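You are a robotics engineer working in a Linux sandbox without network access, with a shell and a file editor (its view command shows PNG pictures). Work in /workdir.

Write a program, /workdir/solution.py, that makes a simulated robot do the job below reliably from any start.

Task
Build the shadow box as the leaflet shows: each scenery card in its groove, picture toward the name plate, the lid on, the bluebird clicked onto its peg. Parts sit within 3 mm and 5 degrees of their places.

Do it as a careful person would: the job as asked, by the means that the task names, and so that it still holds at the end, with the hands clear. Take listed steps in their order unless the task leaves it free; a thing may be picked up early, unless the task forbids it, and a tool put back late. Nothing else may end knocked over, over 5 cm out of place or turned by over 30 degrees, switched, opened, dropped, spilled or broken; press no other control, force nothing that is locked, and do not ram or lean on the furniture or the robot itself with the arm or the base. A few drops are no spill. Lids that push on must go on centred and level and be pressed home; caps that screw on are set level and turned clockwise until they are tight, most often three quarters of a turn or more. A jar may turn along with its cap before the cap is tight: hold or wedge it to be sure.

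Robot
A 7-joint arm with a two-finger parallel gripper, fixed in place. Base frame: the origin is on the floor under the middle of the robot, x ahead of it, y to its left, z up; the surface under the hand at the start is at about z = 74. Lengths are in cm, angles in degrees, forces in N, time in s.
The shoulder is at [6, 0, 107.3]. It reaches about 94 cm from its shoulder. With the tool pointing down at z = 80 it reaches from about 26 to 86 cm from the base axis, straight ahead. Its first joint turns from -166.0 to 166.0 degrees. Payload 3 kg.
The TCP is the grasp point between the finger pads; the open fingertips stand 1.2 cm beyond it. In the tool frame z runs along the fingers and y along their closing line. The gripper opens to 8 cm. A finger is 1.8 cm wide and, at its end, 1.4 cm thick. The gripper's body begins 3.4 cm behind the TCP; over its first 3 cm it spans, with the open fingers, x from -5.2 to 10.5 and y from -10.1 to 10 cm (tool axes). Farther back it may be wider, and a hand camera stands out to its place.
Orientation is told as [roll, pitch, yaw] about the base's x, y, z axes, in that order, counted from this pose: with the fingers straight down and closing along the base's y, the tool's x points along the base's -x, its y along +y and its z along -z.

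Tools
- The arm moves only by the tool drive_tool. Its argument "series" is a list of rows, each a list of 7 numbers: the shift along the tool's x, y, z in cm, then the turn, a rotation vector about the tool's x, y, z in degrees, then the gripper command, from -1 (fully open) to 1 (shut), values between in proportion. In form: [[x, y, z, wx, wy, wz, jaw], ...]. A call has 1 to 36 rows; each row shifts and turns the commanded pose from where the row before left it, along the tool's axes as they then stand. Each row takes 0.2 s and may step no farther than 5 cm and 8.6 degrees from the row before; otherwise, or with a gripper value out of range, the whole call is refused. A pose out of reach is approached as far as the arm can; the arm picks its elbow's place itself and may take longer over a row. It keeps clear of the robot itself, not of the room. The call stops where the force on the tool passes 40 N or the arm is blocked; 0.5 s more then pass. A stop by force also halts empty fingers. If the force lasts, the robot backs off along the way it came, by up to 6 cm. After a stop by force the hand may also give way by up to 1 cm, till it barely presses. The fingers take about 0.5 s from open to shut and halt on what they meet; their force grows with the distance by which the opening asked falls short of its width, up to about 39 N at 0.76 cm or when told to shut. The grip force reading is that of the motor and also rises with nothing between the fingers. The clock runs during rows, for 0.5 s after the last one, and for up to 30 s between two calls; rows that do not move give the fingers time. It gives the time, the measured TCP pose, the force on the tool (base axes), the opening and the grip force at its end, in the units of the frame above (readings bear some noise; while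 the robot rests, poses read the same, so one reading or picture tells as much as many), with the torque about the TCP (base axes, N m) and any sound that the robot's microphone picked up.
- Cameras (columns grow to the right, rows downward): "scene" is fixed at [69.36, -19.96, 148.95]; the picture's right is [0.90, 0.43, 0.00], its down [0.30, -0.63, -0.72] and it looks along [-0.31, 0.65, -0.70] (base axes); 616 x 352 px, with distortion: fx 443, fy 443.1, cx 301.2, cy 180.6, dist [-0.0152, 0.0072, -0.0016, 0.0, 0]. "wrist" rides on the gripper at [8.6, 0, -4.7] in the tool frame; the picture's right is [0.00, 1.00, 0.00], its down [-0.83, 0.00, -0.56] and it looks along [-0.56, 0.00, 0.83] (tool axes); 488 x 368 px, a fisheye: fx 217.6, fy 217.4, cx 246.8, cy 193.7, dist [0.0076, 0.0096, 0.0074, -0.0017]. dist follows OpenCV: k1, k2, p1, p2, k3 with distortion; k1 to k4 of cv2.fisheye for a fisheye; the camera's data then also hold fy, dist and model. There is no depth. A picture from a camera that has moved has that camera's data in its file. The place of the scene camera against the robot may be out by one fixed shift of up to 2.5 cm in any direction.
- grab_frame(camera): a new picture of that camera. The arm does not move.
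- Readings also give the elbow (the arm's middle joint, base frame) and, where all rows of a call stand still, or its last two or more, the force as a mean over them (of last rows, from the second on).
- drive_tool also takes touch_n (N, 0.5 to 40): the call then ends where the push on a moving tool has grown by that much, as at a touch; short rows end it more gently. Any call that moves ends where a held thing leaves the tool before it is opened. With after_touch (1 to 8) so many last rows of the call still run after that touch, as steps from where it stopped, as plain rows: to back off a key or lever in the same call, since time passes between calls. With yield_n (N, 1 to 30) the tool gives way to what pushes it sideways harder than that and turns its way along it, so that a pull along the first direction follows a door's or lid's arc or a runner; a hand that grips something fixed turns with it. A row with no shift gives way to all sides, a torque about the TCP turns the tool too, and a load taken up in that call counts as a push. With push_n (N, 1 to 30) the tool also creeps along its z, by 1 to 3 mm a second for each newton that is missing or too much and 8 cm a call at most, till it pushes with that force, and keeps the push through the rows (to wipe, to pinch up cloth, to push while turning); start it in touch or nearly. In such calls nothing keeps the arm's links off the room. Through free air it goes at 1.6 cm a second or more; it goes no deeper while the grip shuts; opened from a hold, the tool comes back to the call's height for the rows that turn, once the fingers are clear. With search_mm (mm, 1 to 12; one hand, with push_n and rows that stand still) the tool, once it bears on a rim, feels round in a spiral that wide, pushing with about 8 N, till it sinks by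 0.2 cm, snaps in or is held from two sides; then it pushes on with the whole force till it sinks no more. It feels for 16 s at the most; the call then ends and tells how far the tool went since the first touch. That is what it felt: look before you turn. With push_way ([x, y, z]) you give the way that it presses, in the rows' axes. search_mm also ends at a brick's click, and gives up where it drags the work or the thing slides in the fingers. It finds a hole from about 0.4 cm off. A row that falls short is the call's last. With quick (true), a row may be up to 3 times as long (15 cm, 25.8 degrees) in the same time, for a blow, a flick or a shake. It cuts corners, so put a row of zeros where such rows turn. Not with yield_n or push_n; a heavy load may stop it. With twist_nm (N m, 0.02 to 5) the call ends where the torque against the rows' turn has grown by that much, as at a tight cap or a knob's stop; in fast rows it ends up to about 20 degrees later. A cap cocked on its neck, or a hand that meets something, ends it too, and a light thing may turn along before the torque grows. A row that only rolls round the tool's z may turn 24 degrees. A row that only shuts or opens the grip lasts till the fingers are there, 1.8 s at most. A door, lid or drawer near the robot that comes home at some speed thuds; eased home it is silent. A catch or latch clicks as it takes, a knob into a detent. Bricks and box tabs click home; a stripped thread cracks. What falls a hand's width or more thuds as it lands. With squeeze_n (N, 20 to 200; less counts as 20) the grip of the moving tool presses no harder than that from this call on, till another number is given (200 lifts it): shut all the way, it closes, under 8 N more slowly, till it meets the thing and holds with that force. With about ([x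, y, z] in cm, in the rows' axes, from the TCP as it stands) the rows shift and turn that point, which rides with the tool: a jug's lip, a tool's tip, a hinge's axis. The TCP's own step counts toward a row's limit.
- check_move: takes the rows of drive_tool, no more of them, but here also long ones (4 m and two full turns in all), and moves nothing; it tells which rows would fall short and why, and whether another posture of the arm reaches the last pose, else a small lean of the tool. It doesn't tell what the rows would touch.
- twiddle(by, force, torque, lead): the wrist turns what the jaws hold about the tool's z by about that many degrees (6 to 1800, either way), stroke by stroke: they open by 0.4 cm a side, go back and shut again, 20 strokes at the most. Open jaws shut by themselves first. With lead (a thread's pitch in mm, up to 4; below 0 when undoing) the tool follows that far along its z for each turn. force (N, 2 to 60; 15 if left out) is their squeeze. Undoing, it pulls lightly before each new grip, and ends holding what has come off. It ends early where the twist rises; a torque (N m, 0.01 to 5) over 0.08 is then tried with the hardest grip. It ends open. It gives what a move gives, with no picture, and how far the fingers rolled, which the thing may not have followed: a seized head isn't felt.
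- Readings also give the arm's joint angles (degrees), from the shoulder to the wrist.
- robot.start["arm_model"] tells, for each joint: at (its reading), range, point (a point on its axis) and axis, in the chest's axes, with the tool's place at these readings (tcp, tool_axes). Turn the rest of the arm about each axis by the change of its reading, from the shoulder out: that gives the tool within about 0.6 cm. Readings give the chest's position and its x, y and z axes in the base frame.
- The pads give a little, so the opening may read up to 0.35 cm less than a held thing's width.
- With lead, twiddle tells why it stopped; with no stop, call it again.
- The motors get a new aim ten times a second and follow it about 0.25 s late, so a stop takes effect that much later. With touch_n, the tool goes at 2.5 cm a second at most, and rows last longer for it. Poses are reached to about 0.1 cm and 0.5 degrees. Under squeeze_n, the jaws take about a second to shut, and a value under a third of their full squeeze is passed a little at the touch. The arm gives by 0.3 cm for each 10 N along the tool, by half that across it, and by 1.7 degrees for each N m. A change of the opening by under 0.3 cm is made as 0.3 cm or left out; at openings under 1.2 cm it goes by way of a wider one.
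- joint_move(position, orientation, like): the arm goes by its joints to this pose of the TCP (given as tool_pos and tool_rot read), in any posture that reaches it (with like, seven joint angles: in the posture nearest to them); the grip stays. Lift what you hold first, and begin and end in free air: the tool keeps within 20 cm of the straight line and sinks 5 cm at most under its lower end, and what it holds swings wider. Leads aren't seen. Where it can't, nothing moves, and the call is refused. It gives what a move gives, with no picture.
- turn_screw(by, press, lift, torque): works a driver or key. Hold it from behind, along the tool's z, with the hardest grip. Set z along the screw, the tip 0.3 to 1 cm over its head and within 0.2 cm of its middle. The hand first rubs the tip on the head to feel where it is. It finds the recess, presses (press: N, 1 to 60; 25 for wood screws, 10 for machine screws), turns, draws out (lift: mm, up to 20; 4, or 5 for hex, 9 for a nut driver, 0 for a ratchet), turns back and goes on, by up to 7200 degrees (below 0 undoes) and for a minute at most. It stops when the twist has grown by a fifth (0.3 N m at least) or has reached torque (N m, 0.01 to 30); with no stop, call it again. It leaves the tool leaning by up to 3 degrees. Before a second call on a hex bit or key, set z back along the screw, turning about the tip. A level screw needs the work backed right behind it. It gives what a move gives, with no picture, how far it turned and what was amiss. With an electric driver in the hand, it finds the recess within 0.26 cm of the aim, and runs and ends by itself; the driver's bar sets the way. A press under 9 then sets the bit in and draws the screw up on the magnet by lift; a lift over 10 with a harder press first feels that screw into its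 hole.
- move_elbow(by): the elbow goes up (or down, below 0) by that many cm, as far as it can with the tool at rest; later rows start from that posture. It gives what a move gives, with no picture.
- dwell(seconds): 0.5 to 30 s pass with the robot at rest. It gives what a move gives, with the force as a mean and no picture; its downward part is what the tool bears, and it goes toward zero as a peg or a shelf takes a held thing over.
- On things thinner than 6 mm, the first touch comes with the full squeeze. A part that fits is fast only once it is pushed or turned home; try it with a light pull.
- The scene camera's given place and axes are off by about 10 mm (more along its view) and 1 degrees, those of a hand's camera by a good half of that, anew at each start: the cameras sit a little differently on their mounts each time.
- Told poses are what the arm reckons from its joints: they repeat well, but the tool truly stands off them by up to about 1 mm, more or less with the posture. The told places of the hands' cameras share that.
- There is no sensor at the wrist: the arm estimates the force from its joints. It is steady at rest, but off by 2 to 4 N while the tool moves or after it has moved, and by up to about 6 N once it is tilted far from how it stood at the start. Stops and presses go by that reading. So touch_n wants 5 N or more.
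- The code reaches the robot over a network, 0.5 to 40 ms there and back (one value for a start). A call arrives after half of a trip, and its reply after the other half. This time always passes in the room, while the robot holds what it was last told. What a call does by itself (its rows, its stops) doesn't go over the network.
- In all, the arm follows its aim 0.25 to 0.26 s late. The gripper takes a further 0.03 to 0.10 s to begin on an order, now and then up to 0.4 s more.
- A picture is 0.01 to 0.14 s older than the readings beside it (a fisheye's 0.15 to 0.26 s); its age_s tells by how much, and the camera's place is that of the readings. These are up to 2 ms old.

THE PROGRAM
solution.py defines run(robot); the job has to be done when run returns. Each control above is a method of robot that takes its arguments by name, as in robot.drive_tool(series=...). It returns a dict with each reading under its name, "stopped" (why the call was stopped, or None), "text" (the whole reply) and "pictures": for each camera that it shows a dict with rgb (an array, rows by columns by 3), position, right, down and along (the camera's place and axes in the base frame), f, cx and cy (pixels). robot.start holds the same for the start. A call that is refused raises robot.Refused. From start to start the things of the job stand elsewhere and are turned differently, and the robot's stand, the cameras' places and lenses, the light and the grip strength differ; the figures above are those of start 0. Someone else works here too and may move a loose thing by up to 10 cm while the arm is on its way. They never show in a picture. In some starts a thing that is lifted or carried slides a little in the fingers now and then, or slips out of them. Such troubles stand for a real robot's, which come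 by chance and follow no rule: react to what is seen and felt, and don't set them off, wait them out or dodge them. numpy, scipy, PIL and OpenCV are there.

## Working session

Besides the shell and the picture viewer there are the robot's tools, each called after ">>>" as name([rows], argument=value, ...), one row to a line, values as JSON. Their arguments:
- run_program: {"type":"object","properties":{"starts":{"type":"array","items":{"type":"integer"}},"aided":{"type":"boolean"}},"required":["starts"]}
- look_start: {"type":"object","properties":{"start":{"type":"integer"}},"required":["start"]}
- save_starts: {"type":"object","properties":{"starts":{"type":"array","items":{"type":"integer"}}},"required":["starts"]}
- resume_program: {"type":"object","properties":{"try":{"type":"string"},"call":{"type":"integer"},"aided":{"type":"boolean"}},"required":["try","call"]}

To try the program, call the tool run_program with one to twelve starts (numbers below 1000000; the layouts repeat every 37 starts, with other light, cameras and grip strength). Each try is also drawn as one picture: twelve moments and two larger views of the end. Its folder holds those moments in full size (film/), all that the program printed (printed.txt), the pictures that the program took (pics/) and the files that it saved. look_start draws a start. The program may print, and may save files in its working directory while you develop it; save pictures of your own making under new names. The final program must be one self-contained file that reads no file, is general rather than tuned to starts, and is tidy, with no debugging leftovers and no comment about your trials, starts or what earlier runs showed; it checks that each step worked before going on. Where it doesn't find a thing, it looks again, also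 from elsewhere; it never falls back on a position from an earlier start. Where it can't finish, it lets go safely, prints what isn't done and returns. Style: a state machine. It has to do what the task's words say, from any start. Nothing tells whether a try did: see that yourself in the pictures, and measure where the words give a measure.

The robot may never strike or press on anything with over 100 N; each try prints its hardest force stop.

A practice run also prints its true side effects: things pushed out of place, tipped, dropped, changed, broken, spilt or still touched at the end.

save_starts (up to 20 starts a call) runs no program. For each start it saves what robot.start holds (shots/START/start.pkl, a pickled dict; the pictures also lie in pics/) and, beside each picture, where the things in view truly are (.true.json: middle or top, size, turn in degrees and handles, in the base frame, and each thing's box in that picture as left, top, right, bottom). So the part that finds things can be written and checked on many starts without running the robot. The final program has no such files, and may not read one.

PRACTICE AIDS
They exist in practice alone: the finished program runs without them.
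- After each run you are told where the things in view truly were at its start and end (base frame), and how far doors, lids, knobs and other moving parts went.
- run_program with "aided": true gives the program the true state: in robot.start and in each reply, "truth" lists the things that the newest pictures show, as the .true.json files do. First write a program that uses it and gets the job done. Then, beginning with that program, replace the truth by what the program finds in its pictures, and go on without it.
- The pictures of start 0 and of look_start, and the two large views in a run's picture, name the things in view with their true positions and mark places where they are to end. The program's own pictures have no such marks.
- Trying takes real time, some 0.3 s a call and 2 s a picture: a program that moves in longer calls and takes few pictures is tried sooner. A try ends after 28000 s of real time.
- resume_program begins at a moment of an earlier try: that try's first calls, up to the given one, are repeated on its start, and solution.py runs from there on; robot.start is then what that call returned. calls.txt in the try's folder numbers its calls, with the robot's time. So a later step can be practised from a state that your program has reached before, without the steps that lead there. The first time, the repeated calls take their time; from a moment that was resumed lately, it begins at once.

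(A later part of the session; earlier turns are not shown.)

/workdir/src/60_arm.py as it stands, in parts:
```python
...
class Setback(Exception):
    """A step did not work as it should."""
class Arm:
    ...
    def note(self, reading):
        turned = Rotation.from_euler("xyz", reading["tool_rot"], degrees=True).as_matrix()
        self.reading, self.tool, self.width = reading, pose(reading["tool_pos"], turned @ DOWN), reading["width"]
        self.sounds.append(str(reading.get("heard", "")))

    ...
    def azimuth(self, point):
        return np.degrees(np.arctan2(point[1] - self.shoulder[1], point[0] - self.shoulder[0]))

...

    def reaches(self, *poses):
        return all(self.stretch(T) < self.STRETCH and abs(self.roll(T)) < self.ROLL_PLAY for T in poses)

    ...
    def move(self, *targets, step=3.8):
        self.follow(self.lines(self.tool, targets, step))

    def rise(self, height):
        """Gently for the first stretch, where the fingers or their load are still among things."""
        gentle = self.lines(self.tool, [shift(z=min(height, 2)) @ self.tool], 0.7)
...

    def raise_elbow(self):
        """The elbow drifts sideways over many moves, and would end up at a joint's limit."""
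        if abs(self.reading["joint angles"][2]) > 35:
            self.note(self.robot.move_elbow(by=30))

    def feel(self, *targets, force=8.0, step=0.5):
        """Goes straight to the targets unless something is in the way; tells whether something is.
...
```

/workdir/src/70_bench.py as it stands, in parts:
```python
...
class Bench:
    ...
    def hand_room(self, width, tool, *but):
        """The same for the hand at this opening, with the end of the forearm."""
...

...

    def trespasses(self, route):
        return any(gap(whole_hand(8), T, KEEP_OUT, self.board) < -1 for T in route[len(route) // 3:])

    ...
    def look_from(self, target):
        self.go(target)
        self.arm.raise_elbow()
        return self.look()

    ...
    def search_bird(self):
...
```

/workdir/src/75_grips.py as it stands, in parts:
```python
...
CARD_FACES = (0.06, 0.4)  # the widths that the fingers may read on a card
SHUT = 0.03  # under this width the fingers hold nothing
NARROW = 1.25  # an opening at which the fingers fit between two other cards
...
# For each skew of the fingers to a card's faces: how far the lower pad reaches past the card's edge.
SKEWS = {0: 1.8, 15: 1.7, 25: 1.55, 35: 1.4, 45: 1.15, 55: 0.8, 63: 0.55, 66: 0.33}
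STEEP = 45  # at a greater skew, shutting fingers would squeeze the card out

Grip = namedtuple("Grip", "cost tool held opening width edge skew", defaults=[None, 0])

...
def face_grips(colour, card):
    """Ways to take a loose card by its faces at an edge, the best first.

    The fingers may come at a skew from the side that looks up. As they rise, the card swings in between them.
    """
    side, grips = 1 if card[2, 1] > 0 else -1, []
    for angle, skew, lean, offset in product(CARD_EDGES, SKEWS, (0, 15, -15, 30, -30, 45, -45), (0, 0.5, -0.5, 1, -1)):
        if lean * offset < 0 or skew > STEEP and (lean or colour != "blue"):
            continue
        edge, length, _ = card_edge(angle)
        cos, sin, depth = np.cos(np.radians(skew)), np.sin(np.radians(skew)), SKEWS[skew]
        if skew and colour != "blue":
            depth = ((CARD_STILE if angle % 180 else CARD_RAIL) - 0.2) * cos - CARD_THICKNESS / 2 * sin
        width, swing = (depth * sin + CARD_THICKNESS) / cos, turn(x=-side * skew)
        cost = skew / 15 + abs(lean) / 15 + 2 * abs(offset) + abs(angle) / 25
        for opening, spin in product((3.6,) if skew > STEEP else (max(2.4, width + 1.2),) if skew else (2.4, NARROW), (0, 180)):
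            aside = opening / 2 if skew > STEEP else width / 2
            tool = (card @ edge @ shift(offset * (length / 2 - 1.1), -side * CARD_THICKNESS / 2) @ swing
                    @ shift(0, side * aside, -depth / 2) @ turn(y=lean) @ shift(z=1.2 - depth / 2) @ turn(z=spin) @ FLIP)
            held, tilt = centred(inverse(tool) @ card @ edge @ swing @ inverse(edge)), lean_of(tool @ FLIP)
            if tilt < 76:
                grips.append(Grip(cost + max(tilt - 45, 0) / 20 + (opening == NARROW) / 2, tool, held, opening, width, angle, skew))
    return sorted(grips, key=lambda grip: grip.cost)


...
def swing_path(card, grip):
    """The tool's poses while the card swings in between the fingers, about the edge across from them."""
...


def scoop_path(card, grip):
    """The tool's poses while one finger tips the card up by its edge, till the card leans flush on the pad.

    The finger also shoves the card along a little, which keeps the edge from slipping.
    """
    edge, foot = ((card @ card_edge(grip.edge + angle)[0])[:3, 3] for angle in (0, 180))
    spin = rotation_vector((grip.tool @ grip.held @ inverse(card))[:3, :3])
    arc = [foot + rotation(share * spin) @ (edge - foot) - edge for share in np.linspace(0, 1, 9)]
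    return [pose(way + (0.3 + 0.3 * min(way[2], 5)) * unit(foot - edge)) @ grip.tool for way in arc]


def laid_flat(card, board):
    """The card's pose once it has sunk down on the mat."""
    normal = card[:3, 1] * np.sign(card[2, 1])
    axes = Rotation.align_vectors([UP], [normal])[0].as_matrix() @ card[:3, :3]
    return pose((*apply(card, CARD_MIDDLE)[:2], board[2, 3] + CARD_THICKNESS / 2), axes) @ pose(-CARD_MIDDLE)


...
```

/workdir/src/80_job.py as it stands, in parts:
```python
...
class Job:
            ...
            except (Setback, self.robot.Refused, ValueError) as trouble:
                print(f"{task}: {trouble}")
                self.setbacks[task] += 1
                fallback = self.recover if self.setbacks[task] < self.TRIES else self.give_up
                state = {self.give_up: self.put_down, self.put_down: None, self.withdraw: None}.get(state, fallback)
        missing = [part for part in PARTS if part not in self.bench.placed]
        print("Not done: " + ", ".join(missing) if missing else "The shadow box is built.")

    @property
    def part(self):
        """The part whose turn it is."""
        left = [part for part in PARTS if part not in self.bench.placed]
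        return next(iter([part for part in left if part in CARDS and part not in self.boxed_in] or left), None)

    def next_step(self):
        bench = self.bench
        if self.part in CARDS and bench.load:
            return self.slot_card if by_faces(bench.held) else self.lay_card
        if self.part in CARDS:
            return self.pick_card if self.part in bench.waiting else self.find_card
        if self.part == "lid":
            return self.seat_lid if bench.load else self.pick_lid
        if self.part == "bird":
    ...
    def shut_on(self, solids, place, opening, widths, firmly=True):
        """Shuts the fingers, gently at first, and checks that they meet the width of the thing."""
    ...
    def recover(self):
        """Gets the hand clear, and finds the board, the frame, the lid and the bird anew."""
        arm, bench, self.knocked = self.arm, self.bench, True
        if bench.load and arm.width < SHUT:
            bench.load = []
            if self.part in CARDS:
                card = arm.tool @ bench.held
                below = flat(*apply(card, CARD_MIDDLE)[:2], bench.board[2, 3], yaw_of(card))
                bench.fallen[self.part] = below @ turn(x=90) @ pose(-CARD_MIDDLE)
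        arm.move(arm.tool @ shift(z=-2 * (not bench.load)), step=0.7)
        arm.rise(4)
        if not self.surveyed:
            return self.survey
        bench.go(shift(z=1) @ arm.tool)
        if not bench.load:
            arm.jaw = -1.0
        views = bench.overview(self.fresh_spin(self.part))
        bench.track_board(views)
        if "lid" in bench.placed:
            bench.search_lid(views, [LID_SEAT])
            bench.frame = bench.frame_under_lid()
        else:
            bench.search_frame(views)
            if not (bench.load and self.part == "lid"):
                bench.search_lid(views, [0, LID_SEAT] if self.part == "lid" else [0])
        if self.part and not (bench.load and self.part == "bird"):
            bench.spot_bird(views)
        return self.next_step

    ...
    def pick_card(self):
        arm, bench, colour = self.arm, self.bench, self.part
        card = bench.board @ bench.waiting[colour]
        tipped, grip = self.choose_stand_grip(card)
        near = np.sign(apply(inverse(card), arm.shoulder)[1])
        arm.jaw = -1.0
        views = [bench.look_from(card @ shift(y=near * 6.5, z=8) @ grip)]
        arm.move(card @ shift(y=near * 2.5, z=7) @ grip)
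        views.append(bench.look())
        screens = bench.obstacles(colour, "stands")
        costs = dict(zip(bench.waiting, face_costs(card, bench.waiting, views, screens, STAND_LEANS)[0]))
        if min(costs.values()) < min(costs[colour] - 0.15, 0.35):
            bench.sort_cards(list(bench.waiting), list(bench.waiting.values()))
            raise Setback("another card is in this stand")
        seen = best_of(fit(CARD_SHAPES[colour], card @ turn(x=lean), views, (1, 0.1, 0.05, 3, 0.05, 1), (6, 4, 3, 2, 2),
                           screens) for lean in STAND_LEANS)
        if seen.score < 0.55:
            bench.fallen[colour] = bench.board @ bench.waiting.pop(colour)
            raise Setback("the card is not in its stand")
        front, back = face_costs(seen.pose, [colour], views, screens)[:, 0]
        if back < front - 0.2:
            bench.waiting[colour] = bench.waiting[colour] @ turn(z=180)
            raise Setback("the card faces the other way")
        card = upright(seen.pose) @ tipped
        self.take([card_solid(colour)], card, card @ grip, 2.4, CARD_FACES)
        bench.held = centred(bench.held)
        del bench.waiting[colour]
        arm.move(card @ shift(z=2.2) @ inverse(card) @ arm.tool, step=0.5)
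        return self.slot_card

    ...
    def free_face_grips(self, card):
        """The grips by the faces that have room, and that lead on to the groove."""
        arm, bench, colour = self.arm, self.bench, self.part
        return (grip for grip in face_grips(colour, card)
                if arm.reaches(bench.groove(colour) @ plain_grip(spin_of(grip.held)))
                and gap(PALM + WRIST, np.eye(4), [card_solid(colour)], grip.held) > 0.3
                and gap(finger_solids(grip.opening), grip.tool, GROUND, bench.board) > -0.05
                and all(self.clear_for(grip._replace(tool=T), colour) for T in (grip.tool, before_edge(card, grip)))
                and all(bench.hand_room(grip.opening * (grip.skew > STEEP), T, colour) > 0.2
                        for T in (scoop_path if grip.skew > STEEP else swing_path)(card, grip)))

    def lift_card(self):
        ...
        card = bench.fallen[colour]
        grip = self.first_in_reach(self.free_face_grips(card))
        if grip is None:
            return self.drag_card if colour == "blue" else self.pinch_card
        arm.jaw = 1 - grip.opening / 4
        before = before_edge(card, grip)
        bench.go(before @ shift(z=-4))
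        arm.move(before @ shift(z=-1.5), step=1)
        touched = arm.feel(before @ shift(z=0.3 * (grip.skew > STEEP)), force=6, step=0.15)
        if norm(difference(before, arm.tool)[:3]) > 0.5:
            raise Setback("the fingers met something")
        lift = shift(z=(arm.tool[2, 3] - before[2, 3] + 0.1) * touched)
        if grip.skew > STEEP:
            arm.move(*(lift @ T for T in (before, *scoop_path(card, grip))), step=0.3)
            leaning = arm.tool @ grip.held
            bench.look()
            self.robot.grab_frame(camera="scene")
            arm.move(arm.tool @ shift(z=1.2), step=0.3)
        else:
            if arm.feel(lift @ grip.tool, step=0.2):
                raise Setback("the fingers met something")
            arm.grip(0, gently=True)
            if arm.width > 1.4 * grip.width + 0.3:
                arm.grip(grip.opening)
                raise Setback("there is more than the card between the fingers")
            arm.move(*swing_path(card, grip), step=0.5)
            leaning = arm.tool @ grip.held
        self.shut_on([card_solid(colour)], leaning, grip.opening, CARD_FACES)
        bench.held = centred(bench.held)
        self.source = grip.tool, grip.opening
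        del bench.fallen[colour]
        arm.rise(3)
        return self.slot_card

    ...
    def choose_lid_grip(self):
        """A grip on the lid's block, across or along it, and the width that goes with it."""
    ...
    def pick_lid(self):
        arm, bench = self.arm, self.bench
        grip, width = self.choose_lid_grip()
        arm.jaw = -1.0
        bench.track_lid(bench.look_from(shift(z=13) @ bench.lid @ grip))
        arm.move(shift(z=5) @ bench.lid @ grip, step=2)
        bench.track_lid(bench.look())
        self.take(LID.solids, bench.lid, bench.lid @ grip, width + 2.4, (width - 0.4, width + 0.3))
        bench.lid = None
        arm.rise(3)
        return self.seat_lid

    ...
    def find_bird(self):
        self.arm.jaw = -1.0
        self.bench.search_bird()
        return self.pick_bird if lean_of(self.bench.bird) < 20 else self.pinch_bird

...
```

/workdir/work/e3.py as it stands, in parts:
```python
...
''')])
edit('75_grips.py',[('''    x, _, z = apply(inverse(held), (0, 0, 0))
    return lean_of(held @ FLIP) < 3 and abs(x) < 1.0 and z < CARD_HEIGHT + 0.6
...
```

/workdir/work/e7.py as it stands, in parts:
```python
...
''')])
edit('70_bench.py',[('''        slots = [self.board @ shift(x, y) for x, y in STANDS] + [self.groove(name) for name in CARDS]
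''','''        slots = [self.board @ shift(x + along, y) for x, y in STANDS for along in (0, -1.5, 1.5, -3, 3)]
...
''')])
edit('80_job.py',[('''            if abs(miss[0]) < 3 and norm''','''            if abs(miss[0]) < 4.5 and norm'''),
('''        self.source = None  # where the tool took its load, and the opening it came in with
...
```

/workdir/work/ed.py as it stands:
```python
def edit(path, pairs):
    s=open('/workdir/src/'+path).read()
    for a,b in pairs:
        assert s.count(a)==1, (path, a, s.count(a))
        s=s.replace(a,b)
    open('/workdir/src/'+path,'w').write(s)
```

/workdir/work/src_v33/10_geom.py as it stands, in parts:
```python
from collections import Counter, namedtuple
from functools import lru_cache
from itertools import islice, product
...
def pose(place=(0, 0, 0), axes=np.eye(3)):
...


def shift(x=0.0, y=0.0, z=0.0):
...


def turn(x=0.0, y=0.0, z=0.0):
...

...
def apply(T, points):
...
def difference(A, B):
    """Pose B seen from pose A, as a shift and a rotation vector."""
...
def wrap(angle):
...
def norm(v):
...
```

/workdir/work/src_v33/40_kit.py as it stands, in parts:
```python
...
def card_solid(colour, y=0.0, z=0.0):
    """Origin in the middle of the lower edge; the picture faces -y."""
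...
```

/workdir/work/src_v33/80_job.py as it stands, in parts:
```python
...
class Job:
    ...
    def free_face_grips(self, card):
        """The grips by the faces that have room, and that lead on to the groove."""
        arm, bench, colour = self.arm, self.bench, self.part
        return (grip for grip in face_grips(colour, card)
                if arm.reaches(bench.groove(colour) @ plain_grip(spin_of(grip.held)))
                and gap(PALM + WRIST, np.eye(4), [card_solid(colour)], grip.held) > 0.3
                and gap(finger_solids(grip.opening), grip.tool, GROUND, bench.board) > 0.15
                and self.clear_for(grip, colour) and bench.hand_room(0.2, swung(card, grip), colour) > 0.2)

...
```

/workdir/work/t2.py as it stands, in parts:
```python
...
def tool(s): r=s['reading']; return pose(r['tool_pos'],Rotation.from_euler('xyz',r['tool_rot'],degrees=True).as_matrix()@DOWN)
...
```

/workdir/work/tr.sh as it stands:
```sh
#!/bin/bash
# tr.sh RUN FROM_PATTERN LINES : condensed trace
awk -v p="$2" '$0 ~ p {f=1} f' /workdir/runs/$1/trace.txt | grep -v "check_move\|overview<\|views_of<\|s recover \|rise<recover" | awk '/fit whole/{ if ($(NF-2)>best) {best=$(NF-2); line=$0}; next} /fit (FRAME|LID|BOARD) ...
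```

```bash
cd /workdir/work; cat > e.py <<'E'
from ed import edit
import re
s=open('/workdir/src/75_grips.py').read()
a=s.index('def scoop_path'); b=s.index('def laid_flat')
open('/workdir/src/75_grips.py','w').write(s[:a]+s[b:])
edit('75_grips.py',[('''63: 0.55, 66: 0.33}
STEEP = 45  # at a greater skew, shutting fingers would squeeze the card out
''','''63: 0.55, 66: 0.34}
STEEP = 45  # at a greater skew, the lower pad has to start right at the card's edge
'''),
('''        for opening, spin in product((3.6,) if skew > STEEP else (max(2.4, width + 1.2),) if skew else (2.4, NARROW), (0, 180)):
            aside = opening / 2 if skew > STEEP else width / 2''',
'''        openings = (width + 0.4,) if skew > STEEP else (max(2.4, width + 1.2),) if skew else (2.4, NARROW)
        for opening, spin in product(openings, (0, 180)):
            aside = (opening if skew > STEEP else width) / 2''')])
s=open('/workdir/src/80_job.py').read()
a=s.index("        touched = arm.feel(before @ shift(z=0.3"); b=s.index("        self.source = grip.tool, grip.opening\n")
s=s[:a]+'''        arm.feel(before @ shift(z=0.3 * (grip.skew > STEEP)), force=6, step=0.15)
        if norm(difference(before, arm.tool)[:3]) < 0.5:
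            arm.feel(pose(grip.tool[:3, 3] - before[:3, 3]) @ arm.tool, force=14, step=0.2)
        if norm(difference(grip.tool, arm.tool)[:3]) > 0.5:
            raise Setback("the fingers met something")
        arm.grip(0, gently=True)
        if not SHUT < arm.width < 1.4 * grip.width + 0.3:
            arm.grip(grip.opening)
            raise Setback("the fingers did not get hold")
        arm.move(*swing_path(card, grip), step=0.5)
        self.shut_on([card_solid(colour)], arm.tool @ grip.held, grip.opening, CARD_FACES)
'''+s[b:]
open('/workdir/src/80_job.py','w').write(s)
edit('80_job.py',[('''                and all(bench.hand_room(grip.opening * (grip.skew > STEEP), T, colour) > 0.2
                        for T in (scoop_path if grip.skew > STEEP else swing_path)(card, grip)))''',
'''                and all(bench.hand_room(0.2, T, colour) > 0.2 for T in swing_path(card, grip)))'''),
('''        arm.move(arm.tool @ shift(z=-2 * (not bench.load)), step=0.7)
        arm.rise(4)
        if not self.surveyed:
            return self.survey
''','''        with suppress(Setback):
            arm.move(arm.tool @ shift(z=-2 * (not bench.load)), step=0.7)
            arm.rise(4)
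        arm.unroll()
        if not self.surveyed:
            return self.survey
        bench.untwist()
'''),
('''        card = bench.board @ bench.waiting[colour]
        tipped''','''        bench.untwist()
        card = bench.board @ bench.waiting[colour]
        tipped'''),
('''        grip, width = self.choose_lid_grip()
''','''        bench.untwist()
        grip, width = self.choose_lid_grip()
'''),
('''        self.bench.search_bird()
''','''        self.bench.untwist()
        self.bench.search_bird()
'''),
])
edit('60_arm.py',[('''    def raise_elbow(self):
        """The elbow drifts sideways over many moves, and would end up at a joint's limit."""
        if abs(self.reading["joint angles"][2]) > 35:
            self.note(self.robot.move_elbow(by=30))
''','''    def unroll(self):
        """Turns the last joint away from its limit, if it is there."""
        roll = self.reading["joint angles"][6] - self.ROLL_MIDDLE
        if abs(roll) > self.ROLL_PLAY - 10:
            self.move(self.tool @ turn(z=-np.copysign(25, roll)))

    def swing_to(self, point):
        """Goes to the point by the joints, to end with the elbow up and the fingers down."""
        spin = np.clip(self.reading["joint angles"][6], -150, 60)
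        heading = self.azimuth(point)
        self.note(self.robot.joint_move(position=list(map(float, point)), orientation=[0, 0, float(wrap(heading - spin))],
                                        like=[float(heading), 10, 0, 105, 0, 65, float(spin)]))
'''),
('''    def reaches(self''','''    @property
    def twisted(self):
        """Whether the elbow has drifted far to one side, or the wrist has folded over."""
        angles = self.reading["joint angles"]
        return abs(angles[2]) > 60 or angles[5] < 0

    def reaches(self''')])
edit('70_bench.py',[('''        self.arm.raise_elbow()
''',''),
('''    def trespasses(self''','''    def untwist(self):
        """Brings a twisted arm back to its usual posture, high over the board's near half."""
        arm, rest = self.arm, apply(self.board, (0, -8, 36))
        if arm.twisted:
            with suppress(Setback):
                arm.rise(max(rest[2] - arm.tool[2, 3], 1))
            if arm.tool[2, 3] < rest[2] - 8:
                raise Setback("the hand does not get clear")
            arm.swing_to(rest)

    def trespasses(self''')])
E
python3 e.py; head -22 ../src/10_geom.py; sed -i 's/^from functools import/from contextlib import suppress\nfrom functools import/' ../src/10_geom.py; ./build.sh;  python3 t65.py; python3 resume.py 034_start5 12
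```

```text
from collections import Counter, namedtuple
from functools import lru_cache
from itertools import islice, product

import cv2
import numpy as np
from scipy.optimize import least_squares, linear_sum_assignment
from scipy.spatial.transform import Rotation

# ---------------------------------------------------------------- geometry (cm, degrees)

UP = np.array([0.0, 0.0, 1.0])
DOWN = np.diag([-1.0, 1.0, -1.0])  # the tool's axes at roll = pitch = yaw = 0


def rotation(vector):
    return Rotation.from_rotvec(np.asarray(vector, float), degrees=True).as_matrix()


def rotation_vector(matrix):
    return Rotation.from_matrix(matrix).as_rotvec(degrees=True)

2380 solution.py
716 0.16073846817016602
None 0.6399602890014648
way [-0. -6.  0.] 1.0637917518615723
11.600000000000001 180 1.6553711702422809 1.255371170242281 23.999999999999943 [ 21.03 -16.9    1.12] 0.019963244095398847 [5.3 0.  0.9]
12.600000000000001 180 1.6553711702422809 1.255371170242281 23.999999999999943 [ 18.33 -16.94   1.12] 0.019963244095398847 [-5.3  0.   0.9]
12.600000000000001 180 1.6553711702422809 1.255371170242281 23.999999999999943 [ 23.73 -16.87   1.12] 0.019963244095398847 [5.3 0.  0.9]
12.600000000000001 180 1.6553711702422809 1.255371170242281 23.999999999999943 [ 23.73 -16.87   1.12] 0.019963244095398847 [5.3 0.  0.9]
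13.600000000000001 180 1.6553711702422809 1.255371170242281 23.999999999999943 [ 15.63 -16.98   1.12] 0.019963244095398847 [-5.3  0.   0.9]
2381 solution.py
try 034_start5 call 134 lift_card
```

>>> resume_program(try="034_start5", call=134, aided=true)

```text
start 5: the program ran to its end; ended at 940 s after 411 calls; force stops 1, the hardest at 54 N; side effects: none; picture: runs/036_start5/film.png
truly, at the start (base frame, cm): shadow box frame middle [42.5, 38.0, 80.7], turned 138.0 degrees; blue scenery card middle [31.4, 77.2, 79.9], turned -47.0 degrees; purple scenery card middle [31.9, 55.9, 79.9], turned -47.0 degrees; teal scenery card middle [21.1, 67.7, 79.9], turned -47.0 degrees; green scenery card middle [42.2, 65.4, 79.9], turned -47.0 degrees; brown scenery card middle [26.7, 51.1, 79.9], turned -47.0 degrees; yellow scenery card middle [26.3, 72.4, 79.9], turned -47.0 degrees; red scenery card middle [36.9, 60.5, 79.9], turned -47.0 degrees; shadow box lid middle [65.4, 31.3, 77.1], turned -45.0 degrees; wooden bluebird middle [70.7, 12.5, 75.9], turned 102.0 degrees; shadow box project board middle [47.0, 44.7, 75.2], turned -47.0 degrees; shadow box leaflet middle [66.7, 69.1, 87.3], turned -43.0 degrees
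truly, at the end (base frame, cm): shadow box frame middle [44.2, 38.8, 80.7], turned 143.0 degrees; blue scenery card middle [53.3, 22.6, 75.0], turned -62.0 degrees; teal scenery card middle [42.2, 36.2, 81.5], turned 143.0 degrees; green scenery card middle [43.7, 38.1, 81.5], turned 143.0 degrees; brown scenery card middle [45.1, 40.0, 81.5], turned 143.0 degrees; yellow scenery card middle [46.6, 41.9, 81.5], turned 143.0 degrees; red scenery card middle [48.0, 43.8, 81.5], turned 143.0 degrees; shadow box lid middle [66.6, 32.5, 77.1], turned -44.0 degrees; wooden bluebird middle [72.9, 14.4, 75.9], turned 103.0 degrees; shadow box project board middle [48.1, 45.7, 75.2], turned -46.0 degrees
Not done: blue, lid, bird
SETBACKS [('lift_card', 'blue', 'the fingers met something'), ('lift_card', 'blue', 'stopped in row 1: the force on the tool passed its limit at 54 N (the '), ('lift_card', 'blue', 'the fingers did not get hold'), ('lift_card', 'blue', 'the fingers did not get hold'), ('lift_card', 'blue', 'the fingers did not get hold'), ('lift_card', 'blue', 'the fingers did not get hold'), ('lift_card', 'blue', 'the fingers did not get hold')] heard []
cpu 75 s, calls 545, views 93
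```

```bash
cd /workdir; work/tr.sh 036_start5 . 62 | cut -c1-190; grep -n "lift_card\|SETBACK" runs/036_start5/trace.txt | grep "grip<\|SETB\|==" | cut -c1-150 | tail -32
```

```text
== [0] lift_card blue @134
#136 223s lift_card<<lambda> 19r  p[45.91, 17.04, 79.51] r[-24.3, 0.0, 134.9] F[0.6, -1.0, 2.1] w1.65 q7 -208.4  
#137 224s lift_card<<lambda> 5r  p[46.61, 17.77, 77.24] r[-24.3, 0.0, 134.9] F[0.1, -0.6, 1.4] w1.65 q7 -208.7  
#138 227s feel<lift_card<<lambda> 13r {t: 6} p[47.03, 18.2, 75.95] r[-24.3, 0.0, 134.9] F[1.7, -1.2, 1.4] w1.65 q7 -203.3 TOUCH@13
#139 228s feel<lift_card<<lambda> 3r {t: 6} p[47.05, 18.17, 75.97] r[-24.6, -0.3, 134.9] F[0.6, -1.8, 1.5] w1.65 q7 -203.0 TOUCH@3
#140 230s feel<lift_card<<lambda> 4r {t: 14} p[47.21, 18.36, 76.03] r[-23.8, -0.2, 134.5] F[-1.1, -1.0, 2.4] w1.65 q7 -201.1 TOUCH@4
#141 232s feel<lift_card<<lambda> 3r {t: 14} p[47.26, 18.47, 76.06] r[-24.7, -0.4, 135.2] F[1.1, 1.3, 6.4] w1.6 q7 -202.8 TOUCH@3
!! SETBACK lift_card blue the fingers met something
blue: the fingers met something
== [1] recover blue @141
#144 238s rise<untwist<recover 16r  p[46.5, 17.53, 110.77] r[-24.8, -0.3, 135.2] F[1.6, -0.1, -0.3] w1.65 q7 -155.0  
#145 244s swing_to<untwist<recover 0r {'position': [41.192136934061025, 39.264560643037136, 110.74418177765956], 'orientation': [0, 0, -161.87740631197397], 'like': [48.12259368802602, 10, 0
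  fit BOARD v[0, 1, 2] fitted<track_board<recover at [47.16 44.76 74.75] yaw -47.68 lean 0.12 moved [-0.05  0.11  0.01  0.12 -0.02  0.06] score 0.84 n 1074
== [2] find_card blue @152
  fit whole blue v[3, 4, 5] close_sighting at [47.43 18.57 75.03] yaw -45.21 lean 90.42 moved [ 0.08  0.57 -0.12  4.98 -0.82 -0.41] score 0.96 n 526
== [3] lift_card blue @161
#163 270s lift_card 12r  p[46.0, 17.05, 79.65] r[-23.6, 0.1, 134.7] F[0.1, -0.6, 1.1] w1.68 q7 -201.9  
#164 271s lift_card 5r  p[46.68, 17.88, 77.35] r[-23.6, 0.1, 134.7] F[0.6, -0.1, 1.4] w1.68 q7 -202.6  
#165 275s feel<lift_card 13r {t: 6} p[47.14, 18.27, 75.98] r[-23.5, 0.1, 134.7] F[-0.5, -0.5, 1.7] w1.68 q7 -202.8 TOUCH@13
#166 276s feel<lift_card 3r {t: 6} p[47.15, 18.27, 75.98] r[-23.5, -0.6, 134.7] F[-0.2, 0.3, 1.8] w1.68 q7 -202.3 TOUCH@3
#167 277s feel<lift_card 4r {t: 14} p[47.44, 18.69, 76.03] r[-23.5, -0.6, 134.7] F[0.2, 0.3, 1.3] w1.68 q7 -201.5 TOUCH@4
#168 278s feel<lift_card 2r {t: 14} p[47.71, 18.77, 76.04] r[-23.3, -0.7, 134.7] F[-3.4, 0.1, 4.4] w1.68 q7 -200.8  
#169 279s grip<lift_card 7r {sq: 20} p[47.75, 18.71, 75.88] r[-23.4, -0.3, 134.9] F[0.1, -0.2, 1.7] w0.0 q7 -201.4 stopped in row 1: the force on the tool passed its limit at 54 N (the readi
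!! SETBACK lift_card blue stopped in row 1: the force on the tool passed its limit at 54 N (the readings are from after the stop); the commanded pose is now the measured one
blue: stopped in row 1: the force on the tool passed its limit at 54 N (the readings are from after the stop); the commanded pose is now the measured one
== [4] recover blue @169
  fit BOARD v[6, 7, 8] fitted<track_board<recover at [47.88 45.49 74.7 ] yaw -46.48 lean 0.16 moved [-0.06  1.03 -0.05 -0.07  0.15  1.2 ] score 0.72 n 914
== [5] find_card blue @178
  fit whole blue v[9, 10, 11] close_sighting at [47.42 18.59 74.86] yaw -48.80 lean 89.48 moved [-0.02  0.07  0.01  0.94  3.59 -0.32] score 0.98 n 504
== [6] lift_card blue @187
#189 316s lift_card 20r  p[53.82, 12.85, 79.53] r[23.6, -0.6, 41.2] F[1.2, -0.5, -1.1] w1.68 q7 -62.6  
#190 318s lift_card 5r  p[53.14, 13.61, 77.24] r[23.9, -0.1, 41.3] F[0.5, -0.3, 1.7] w1.68 q7 -63.6  
#191 320s feel<lift_card 13r {t: 6} p[52.9, 14.13, 76.01] r[23.6, -0.5, 41.3] F[0.3, 0.1, 0.0] w1.68 q7 -64.6 TOUCH@12
#192 322s feel<lift_card 4r {t: 6} p[52.89, 14.12, 76.02] r[24.0, -0.8, 41.3] F[-0.4, 0.5, 1.2] w1.68 q7 -65.1 TOUCH@3
#193 323s feel<lift_card 4r {t: 14} p[52.33, 14.69, 76.03] r[24.0, -0.8, 41.3] F[0.8, -0.5, 0.3] w1.68 q7 -64.9  
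#194 325s grip<lift_card 7r {sq: 20} p[52.33, 14.69, 76.03] r[24.0, -0.8, 41.3] F[0.9, -0.6, 0.4] w0.0 q7 -64.9  
#195 327s grip<lift_card 5r {sq: 200} p[52.33, 14.69, 76.03] r[24.0, -0.8, 41.3] F[0.7, -0.4, 0.3] w1.71 q7 -64.9  
!! SETBACK lift_card blue the fingers did not get hold
blue: the fingers did not get hold
== [7] recover blue @195
  fit BOARD v[12, 13, 14] fitted<track_board<recover at [48.05 45.55 74.77] yaw -46.37 lean 0.07 moved [ 0.07  0.16  0.08  0.07 -0.01  0.11] score 0.83 n 1157
== [8] find_card blue @204
  fit whole blue v[15, 16, 17] close_sighting at [46.98 19.44 74.96] yaw -50.88 lean 89.67 moved [-0.03  0.33 -0.06  3.4   0.83 -1.54] score 0.97 n 570
== [9] lift_card blue @213
#215 362s lift_card 28r  p[53.03, 13.56, 79.4] r[24.4, -0.2, 39.2] F[0.5, -0.1, 0.4] w1.62 q7 -58.8  
#216 364s lift_card 5r  p[52.62, 14.25, 77.26] r[24.1, -0.5, 38.7] F[0.6, -0.9, 0.9] w1.62 q7 -60.8  
#217 367s feel<lift_card 13r {t: 6} p[52.15, 14.85, 76.01] r[24.1, -0.5, 39.2] F[-0.3, -0.7, 3.0] w1.62 q7 -61.7 TOUCH@13
#218 368s feel<lift_card 3r {t: 6} p[52.17, 14.82, 76.01] r[24.0, -0.4, 39.2] F[0.5, -1.3, 3.8] w1.62 q7 -61.6 TOUCH@3
#219 369s feel<lift_card 4r {t: 14} p[51.66, 15.5, 76.0] r[24.0, -0.5, 39.2] F[-0.5, -1.3, 0.0] w1.62 q7 -61.3  
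#220 372s grip<lift_card 7r {sq: 20} p[51.66, 15.5, 76.0] r[24.1, -0.5, 39.2] F[-0.3, -1.4, 0.2] w0.0 q7 -61.3  
#221 373s grip<lift_card 5r {sq: 200} p[51.67, 15.5, 75.99] r[24.0, -0.4, 39.1] F[-0.7, -0.2, 2.9] w1.68 q7 -61.2  
!! SETBACK lift_card blue the fingers did not get hold
blue: the fingers did not get hold
== [10] recover blue @221
  fit BOARD v[18, 19, 20] fitted<track_board<recover at [47.94 45.47 74.75] yaw -46.39 lean 0.14 moved [-0.02 -0.13 -0.03 -0.04  0.14 -0.02] score 0.89 n 1059
== [11] find_card blue @230
  fit whole blue v[21, 22, 23] close_sighting at [46.41 20.47 74.92] yaw -53.35 lean 89.86 moved [-1.15 -0.06  0.21 -0.22  2.46  0.13] score 0.98 n 582
== [12] lift_card blue @239
#241 405s lift_card 15r  p[52.33, 14.2, 79.49] r[24.1, 0.1, 36.6] F[0.7, -0.5, 1.8] w1.62 q7 -56.5  
#242 406s lift_card 5r  p[51.7, 15.05, 77.18] r[24.1, 0.1, 36.7] F[0.0, -1.0, 0.7] w1.62 q7 -58.0  
#243 409s feel<lift_card 12r {t: 6} p[51.48, 15.59, 75.99] r[24.4, -0.1, 36.7] F[-0.1, -0.3, 2.6] w1.6 q7 -59.2 TOUCH@12
#244 410s feel<lift_card 3r {t: 6} p[51.48, 15.58, 75.98] r[24.3, -0.1, 36.6] F[0.3, 0.1, 2.0] w1.6 q7 -59.1 TOUCH@3
1:== [0] lift_card blue @134
9:!! SETBACK lift_card blue the fingers met something
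56:== [3] lift_card blue @161
64:#169 279s grip<lift_card 7r {'squeeze_n': 20} p[47.75, 18.71, 75.88] r[-23.4, -0.3, 134.9] F[0.1, -0.2, 1.7] w0.0 q7 -201.4 stopped in row 1: the f
65:!! SETBACK lift_card blue stopped in row 1: the force on the tool passed its limit at 54 N (the readings are from after the stop); the commanded po
110:== [6] lift_card blue @187
117:#194 325s grip<lift_card 7r {'squeeze_n': 20} p[52.33, 14.69, 76.03] r[24.0, -0.8, 41.3] F[0.9, -0.6, 0.4] w0.0 q7 -64.9  
118:#195 327s grip<lift_card 5r {'squeeze_n': 200} p[52.33, 14.69, 76.03] r[24.0, -0.8, 41.3] F[0.7, -0.4, 0.3] w1.71 q7 -64.9  
119:!! SETBACK lift_card blue the fingers did not get hold
164:== [9] lift_card blue @213
171:#220 372s grip<lift_card 7r {'squeeze_n': 20} p[51.66, 15.5, 76.0] r[24.1, -0.5, 39.2] F[-0.3, -1.4, 0.2] w0.0 q7 -61.3  
172:#221 373s grip<lift_card 5r {'squeeze_n': 200} p[51.67, 15.5, 75.99] r[24.0, -0.4, 39.1] F[-0.7, -0.2, 2.9] w1.68 q7 -61.2  
173:!! SETBACK lift_card blue the fingers did not get hold
218:== [12] lift_card blue @239
225:#246 414s grip<lift_card 7r {'squeeze_n': 20} p[50.97, 16.18, 76.0] r[24.3, -0.2, 36.6] F[1.1, -0.3, -0.1] w0.0 q7 -58.8  
226:#247 416s grip<lift_card 5r {'squeeze_n': 200} p[50.97, 16.18, 76.01] r[24.3, -0.2, 36.6] F[1.2, -0.3, 0.2] w1.71 q7 -58.8  
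227:!! SETBACK lift_card blue the fingers did not get hold
272:== [15] lift_card blue @265
324:== [19] lift_card blue @290
376:== [23] lift_card blue @315
428:== [27] lift_card blue @340
434:#346 574s grip<lift_card 7r {'squeeze_n': 20} p[57.84, 21.44, 76.42] r[-17.4, 1.4, -57.0] F[-1.1, -0.6, 4.5] w0.0 q7 87.9  
435:#347 575s grip<lift_card 5r {'squeeze_n': 200} p[57.83, 21.41, 76.69] r[-17.2, 1.2, -57.0] F[-4.0, -3.2, 10.3] w1.6 q7 88.0  
436:!! SETBACK lift_card blue the fingers did not get hold
482:== [30] lift_card blue @366
699:== [52] lift_card blue @510
751:== [56] lift_card blue @535
758:#542 934s grip<lift_card 7r {'squeeze_n': 20} p[53.43, 14.68, 76.04] r[-24.1, -0.3, -151.7] F[0.9, -0.7, 1.0] w0.0 q7 -177.5  
759:#543 936s grip<lift_card 5r {'squeeze_n': 200} p[53.43, 14.68, 76.05] r[-24.1, -0.3, -151.7] F[0.8, -0.2, 0.6] w1.71 q7 -177.5  
760:!! SETBACK lift_card blue the fingers did not get hold
```

```bash
cd /workdir/work; cat > e.py <<'E'
from ed import edit
edit('75_grips.py',[(''', 55: 0.8, 63: 0.55, 66: 0.34}
STEEP = 45  # at a greater skew, the lower pad has to start right at the card's edge
''','''}
'''),
('''        openings = (width + 0.4,) if skew > STEEP else (max(2.4, width + 1.2),) if skew else (2.4, NARROW)
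        for opening, spin in product(openings, (0, 180)):
            aside = (opening if skew > STEEP else width) / 2
''','''        for opening, spin in product((max(2.4, width + 1.2),) if skew else (2.4, NARROW), (0, 180)):
'''),
("side * aside,","side * width / 2,"),
(''' or skew > STEEP and (lean or colour != "blue")''',''),
('''width edge skew", defaults=[None, 0])''','''width edge", defaults=[None])'''),
("angle, skew))","angle))")])
edit('80_job.py',[('''        arm.feel(before @ shift(z=0.3 * (grip.skew > STEEP)), force=6, step=0.15)
        if norm(difference(before, arm.tool)[:3]) < 0.5:
            arm.feel(pose(grip.tool[:3, 3] - before[:3, 3]) @ arm.tool, force=14, step=0.2)
        if norm(difference(grip.tool, arm.tool)[:3]) > 0.5:
''','''        if arm.feel(before, force=6, step=0.2) or arm.feel(grip.tool, force=6, step=0.2):
'''),
("GROUND, bench.board) > -0.05\n","GROUND, bench.board) > 0.1\n")])
E
python3 e.py; ./build.sh; sed -n 1,135p dev_tail.py | grep -v "^$" | cut -c1-170 | head -120
```

```text
2374 solution.py
# ======================= development only
import pickle, sys, time, traceback, base64
np.set_printoptions(suppress=True, linewidth=200, precision=2)
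LOG = dict(calls=[], views=[], fits=[], states=[])
VERBOSE = 2
RESUME = None
def _where(depth=2):
    f = sys._getframe(depth); out = []
    while f and len(out) < 3:
        n = f.f_code.co_name
        if n not in ('drive', 'follow', '<genexpr>', '<listcomp>', 'call', 'best_of', 'look', 'look_from', 'run', 'go', 'move') and not n.startswith('_'): out.append(n)
        if n == 'run': break
        f = f.f_back
    return '<'.join(out)
class Rec:
    def __init__(s, r):
        s._r = r; s.start = r.start; s.Refused = r.Refused; s.n = 0
    def __getattr__(s, name):
        fn = getattr(s._r, name)
        def call(**k):
            out = fn(**k); s.n += 1
            LOG['calls'].append((name, k, dict(out), _where()))
            if name == 'grab_frame': pass
            elif name == 'check_move':
                print(f'#{s.n} check_move', _where(), out['text'][:200])
            else:
                o = {a: b for a, b in k.items() if a != 'series'}
                print(f"#{s.n} {out['time_s']:.0f}s {_where()} {len(k.get('series', []))}r {o or ''} p{out['tool_pos']} r{out['tool_rot']} F{out['contact_force']} w{out['
            return out
        return call
_look0 = Bench.look
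def _look(self, *a, **k):
    v = _look0(self, *a, **k); v.index = len(LOG['views'])
    LOG['views'].append(dict(call=len(LOG['calls']) - 1, where=_where(), mount=v.mount, gains=self.gains, tool=self.arm.tool, width=self.arm.width, board=self.board, fram
    return v
Bench.look = _look
_fit0 = fit
def fit(shape, start, views, *a, **k):
    s = _fit0(shape, start, views, *a, **k)
    name = next((n for n, v in globals().items() if v is shape), None) or next((c for c, v in CARD_SHAPES.items() if v is shape), None) or next(('whole ' + c for c, v in 
    idx = [getattr(v, 'index', -1) for v in views]
    if not name.startswith('ROUGH'):
        LOG['fits'].append(dict(name=name, start=start, pose=s.pose, score=s.score, count=s.count, views=idx, mount=views[0].mount, where=_where()))
        print(f'  fit {name} v{idx} {_where()} at {s.pose[:3, 3]} yaw {yaw_of(s.pose):.2f} lean {lean_of(s.pose):.2f} moved {difference(start, s.pose)} score {s.score:.2f
    return s
_fhc0 = fit_held_card
def fit_held_card(view, card, colour, *k):
    s = _fhc0(view, card, colour, *k); print('   HELD', difference(card, s.pose), round(s.score, 2)); return s
def _wrap(name):
    f = getattr(Job, name)
    def _state(self):
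        b = self.bench
        snap = dict(job={k: v for k, v in vars(self).items() if k not in ('robot', 'arm', 'bench', 'survey')}, arm={k: v for k, v in vars(self.arm).items() if k not in ('
                    bench={k: v for k, v in vars(b).items() if k not in ('robot', 'arm', 'load')}, load=None if not b.load else self.part)
        LOG['states'].append((name, self.robot.n, pickle.dumps(snap)))
        print(f"== [{len(LOG['states']) - 1}] {name} {self.part} @{self.robot.n}")
        try: return f(self)
        except (Setback, ValueError, self.robot.Refused) as e:
            if not isinstance(e, Setback): traceback.print_exc(file=sys.stdout); e = 'EXC ' + repr(e)
            print('!! SETBACK', name, self.part, e); LOG.setdefault('setbacks', []).append((name, self.part, str(e)[:70])); raise
    setattr(Job, name, _state)
for _n in [n for n in vars(Job) if n.split('_')[-1] in ('card', 'lid', 'bird') and not n.startswith('choose') or n in ('survey', 'recover', 'give_up', 'put_down')]: _wrap
DROPS = {}
_follow0 = Arm.follow
def _follow(self, poses):
    job = LOG.get('job'); f = sys._getframe(1); names = []
    while f: names.append(f.f_code.co_name); f = f.f_back
    if job and job.bench.load and 'go' in names and len(poses) > 4 and DROPS.get(job.part) and names[names.index('go') + 1:][:2] != ['give_up']:
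        share = DROPS[job.part].pop(0); k = max(1, int(len(poses) * share))
        print('DROP', job.part, share); self.drive(self.rows_through(poses[:k]) + [[0.] * 6 + [0.2 if job.part in CARDS else -1.]] * 4 + self.still(6)); raise Setback('dr
    return _follow0(self, poses)
Arm.follow = _follow
def run(robot):
    import io
    rec = Rec(robot); t0 = time.process_time(); real = sys.stdout; sys.stdout = buf = io.StringIO()
    try:
        if RESUME:
            name, n, blob = RESUME; snap = pickle.loads(base64.b64decode(blob)); rec.n = n
            job = Job.__new__(Job); arm = Arm.__new__(Arm); bench = Bench.__new__(Bench)
            vars(job).update(snap['job'], robot=rec, arm=arm, bench=bench); vars(arm).update(snap['arm'], robot=rec, reading=robot.start); vars(bench).update(snap['bench'
            L = snap['load']; bench.load = [] if not L else [card_solid(L)] if L in CARDS else LID.solids if L == 'lid' else BIRD.solids
            first = [getattr(job, name)]; survey = job.survey
            job.survey = lambda: first.pop()() if first else survey()
        else:
            job = Job(rec)
        LOG['job'] = job; job.run()
    except Exception:
        traceback.print_exc(file=sys.stdout)
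    LOG.pop('job', None); sys.stdout = real; open('trace.txt', 'w').write(buf.getvalue()); print(buf.getvalue().strip().split('\n')[-1][:300])
    print('SETBACKS', LOG.get('setbacks', []), 'heard', [(c[3], c[2]['heard']) for c in LOG['calls'] if 'heard' in c[2]])
    print('cpu %.0f s, calls %d, views %d' % (time.process_time() - t0, rec.n, len(LOG['views'])))
    LOG['start'] = {k: v for k, v in robot.start.items()}
    for c in LOG['calls']:
        for p in (c[2].get('pictures') or {}).values(): p['rgb'] = cv2.imencode('.png', np.asarray(p['rgb']))[1]
    pickle.dump(LOG, open('log.pkl', 'wb'))
```

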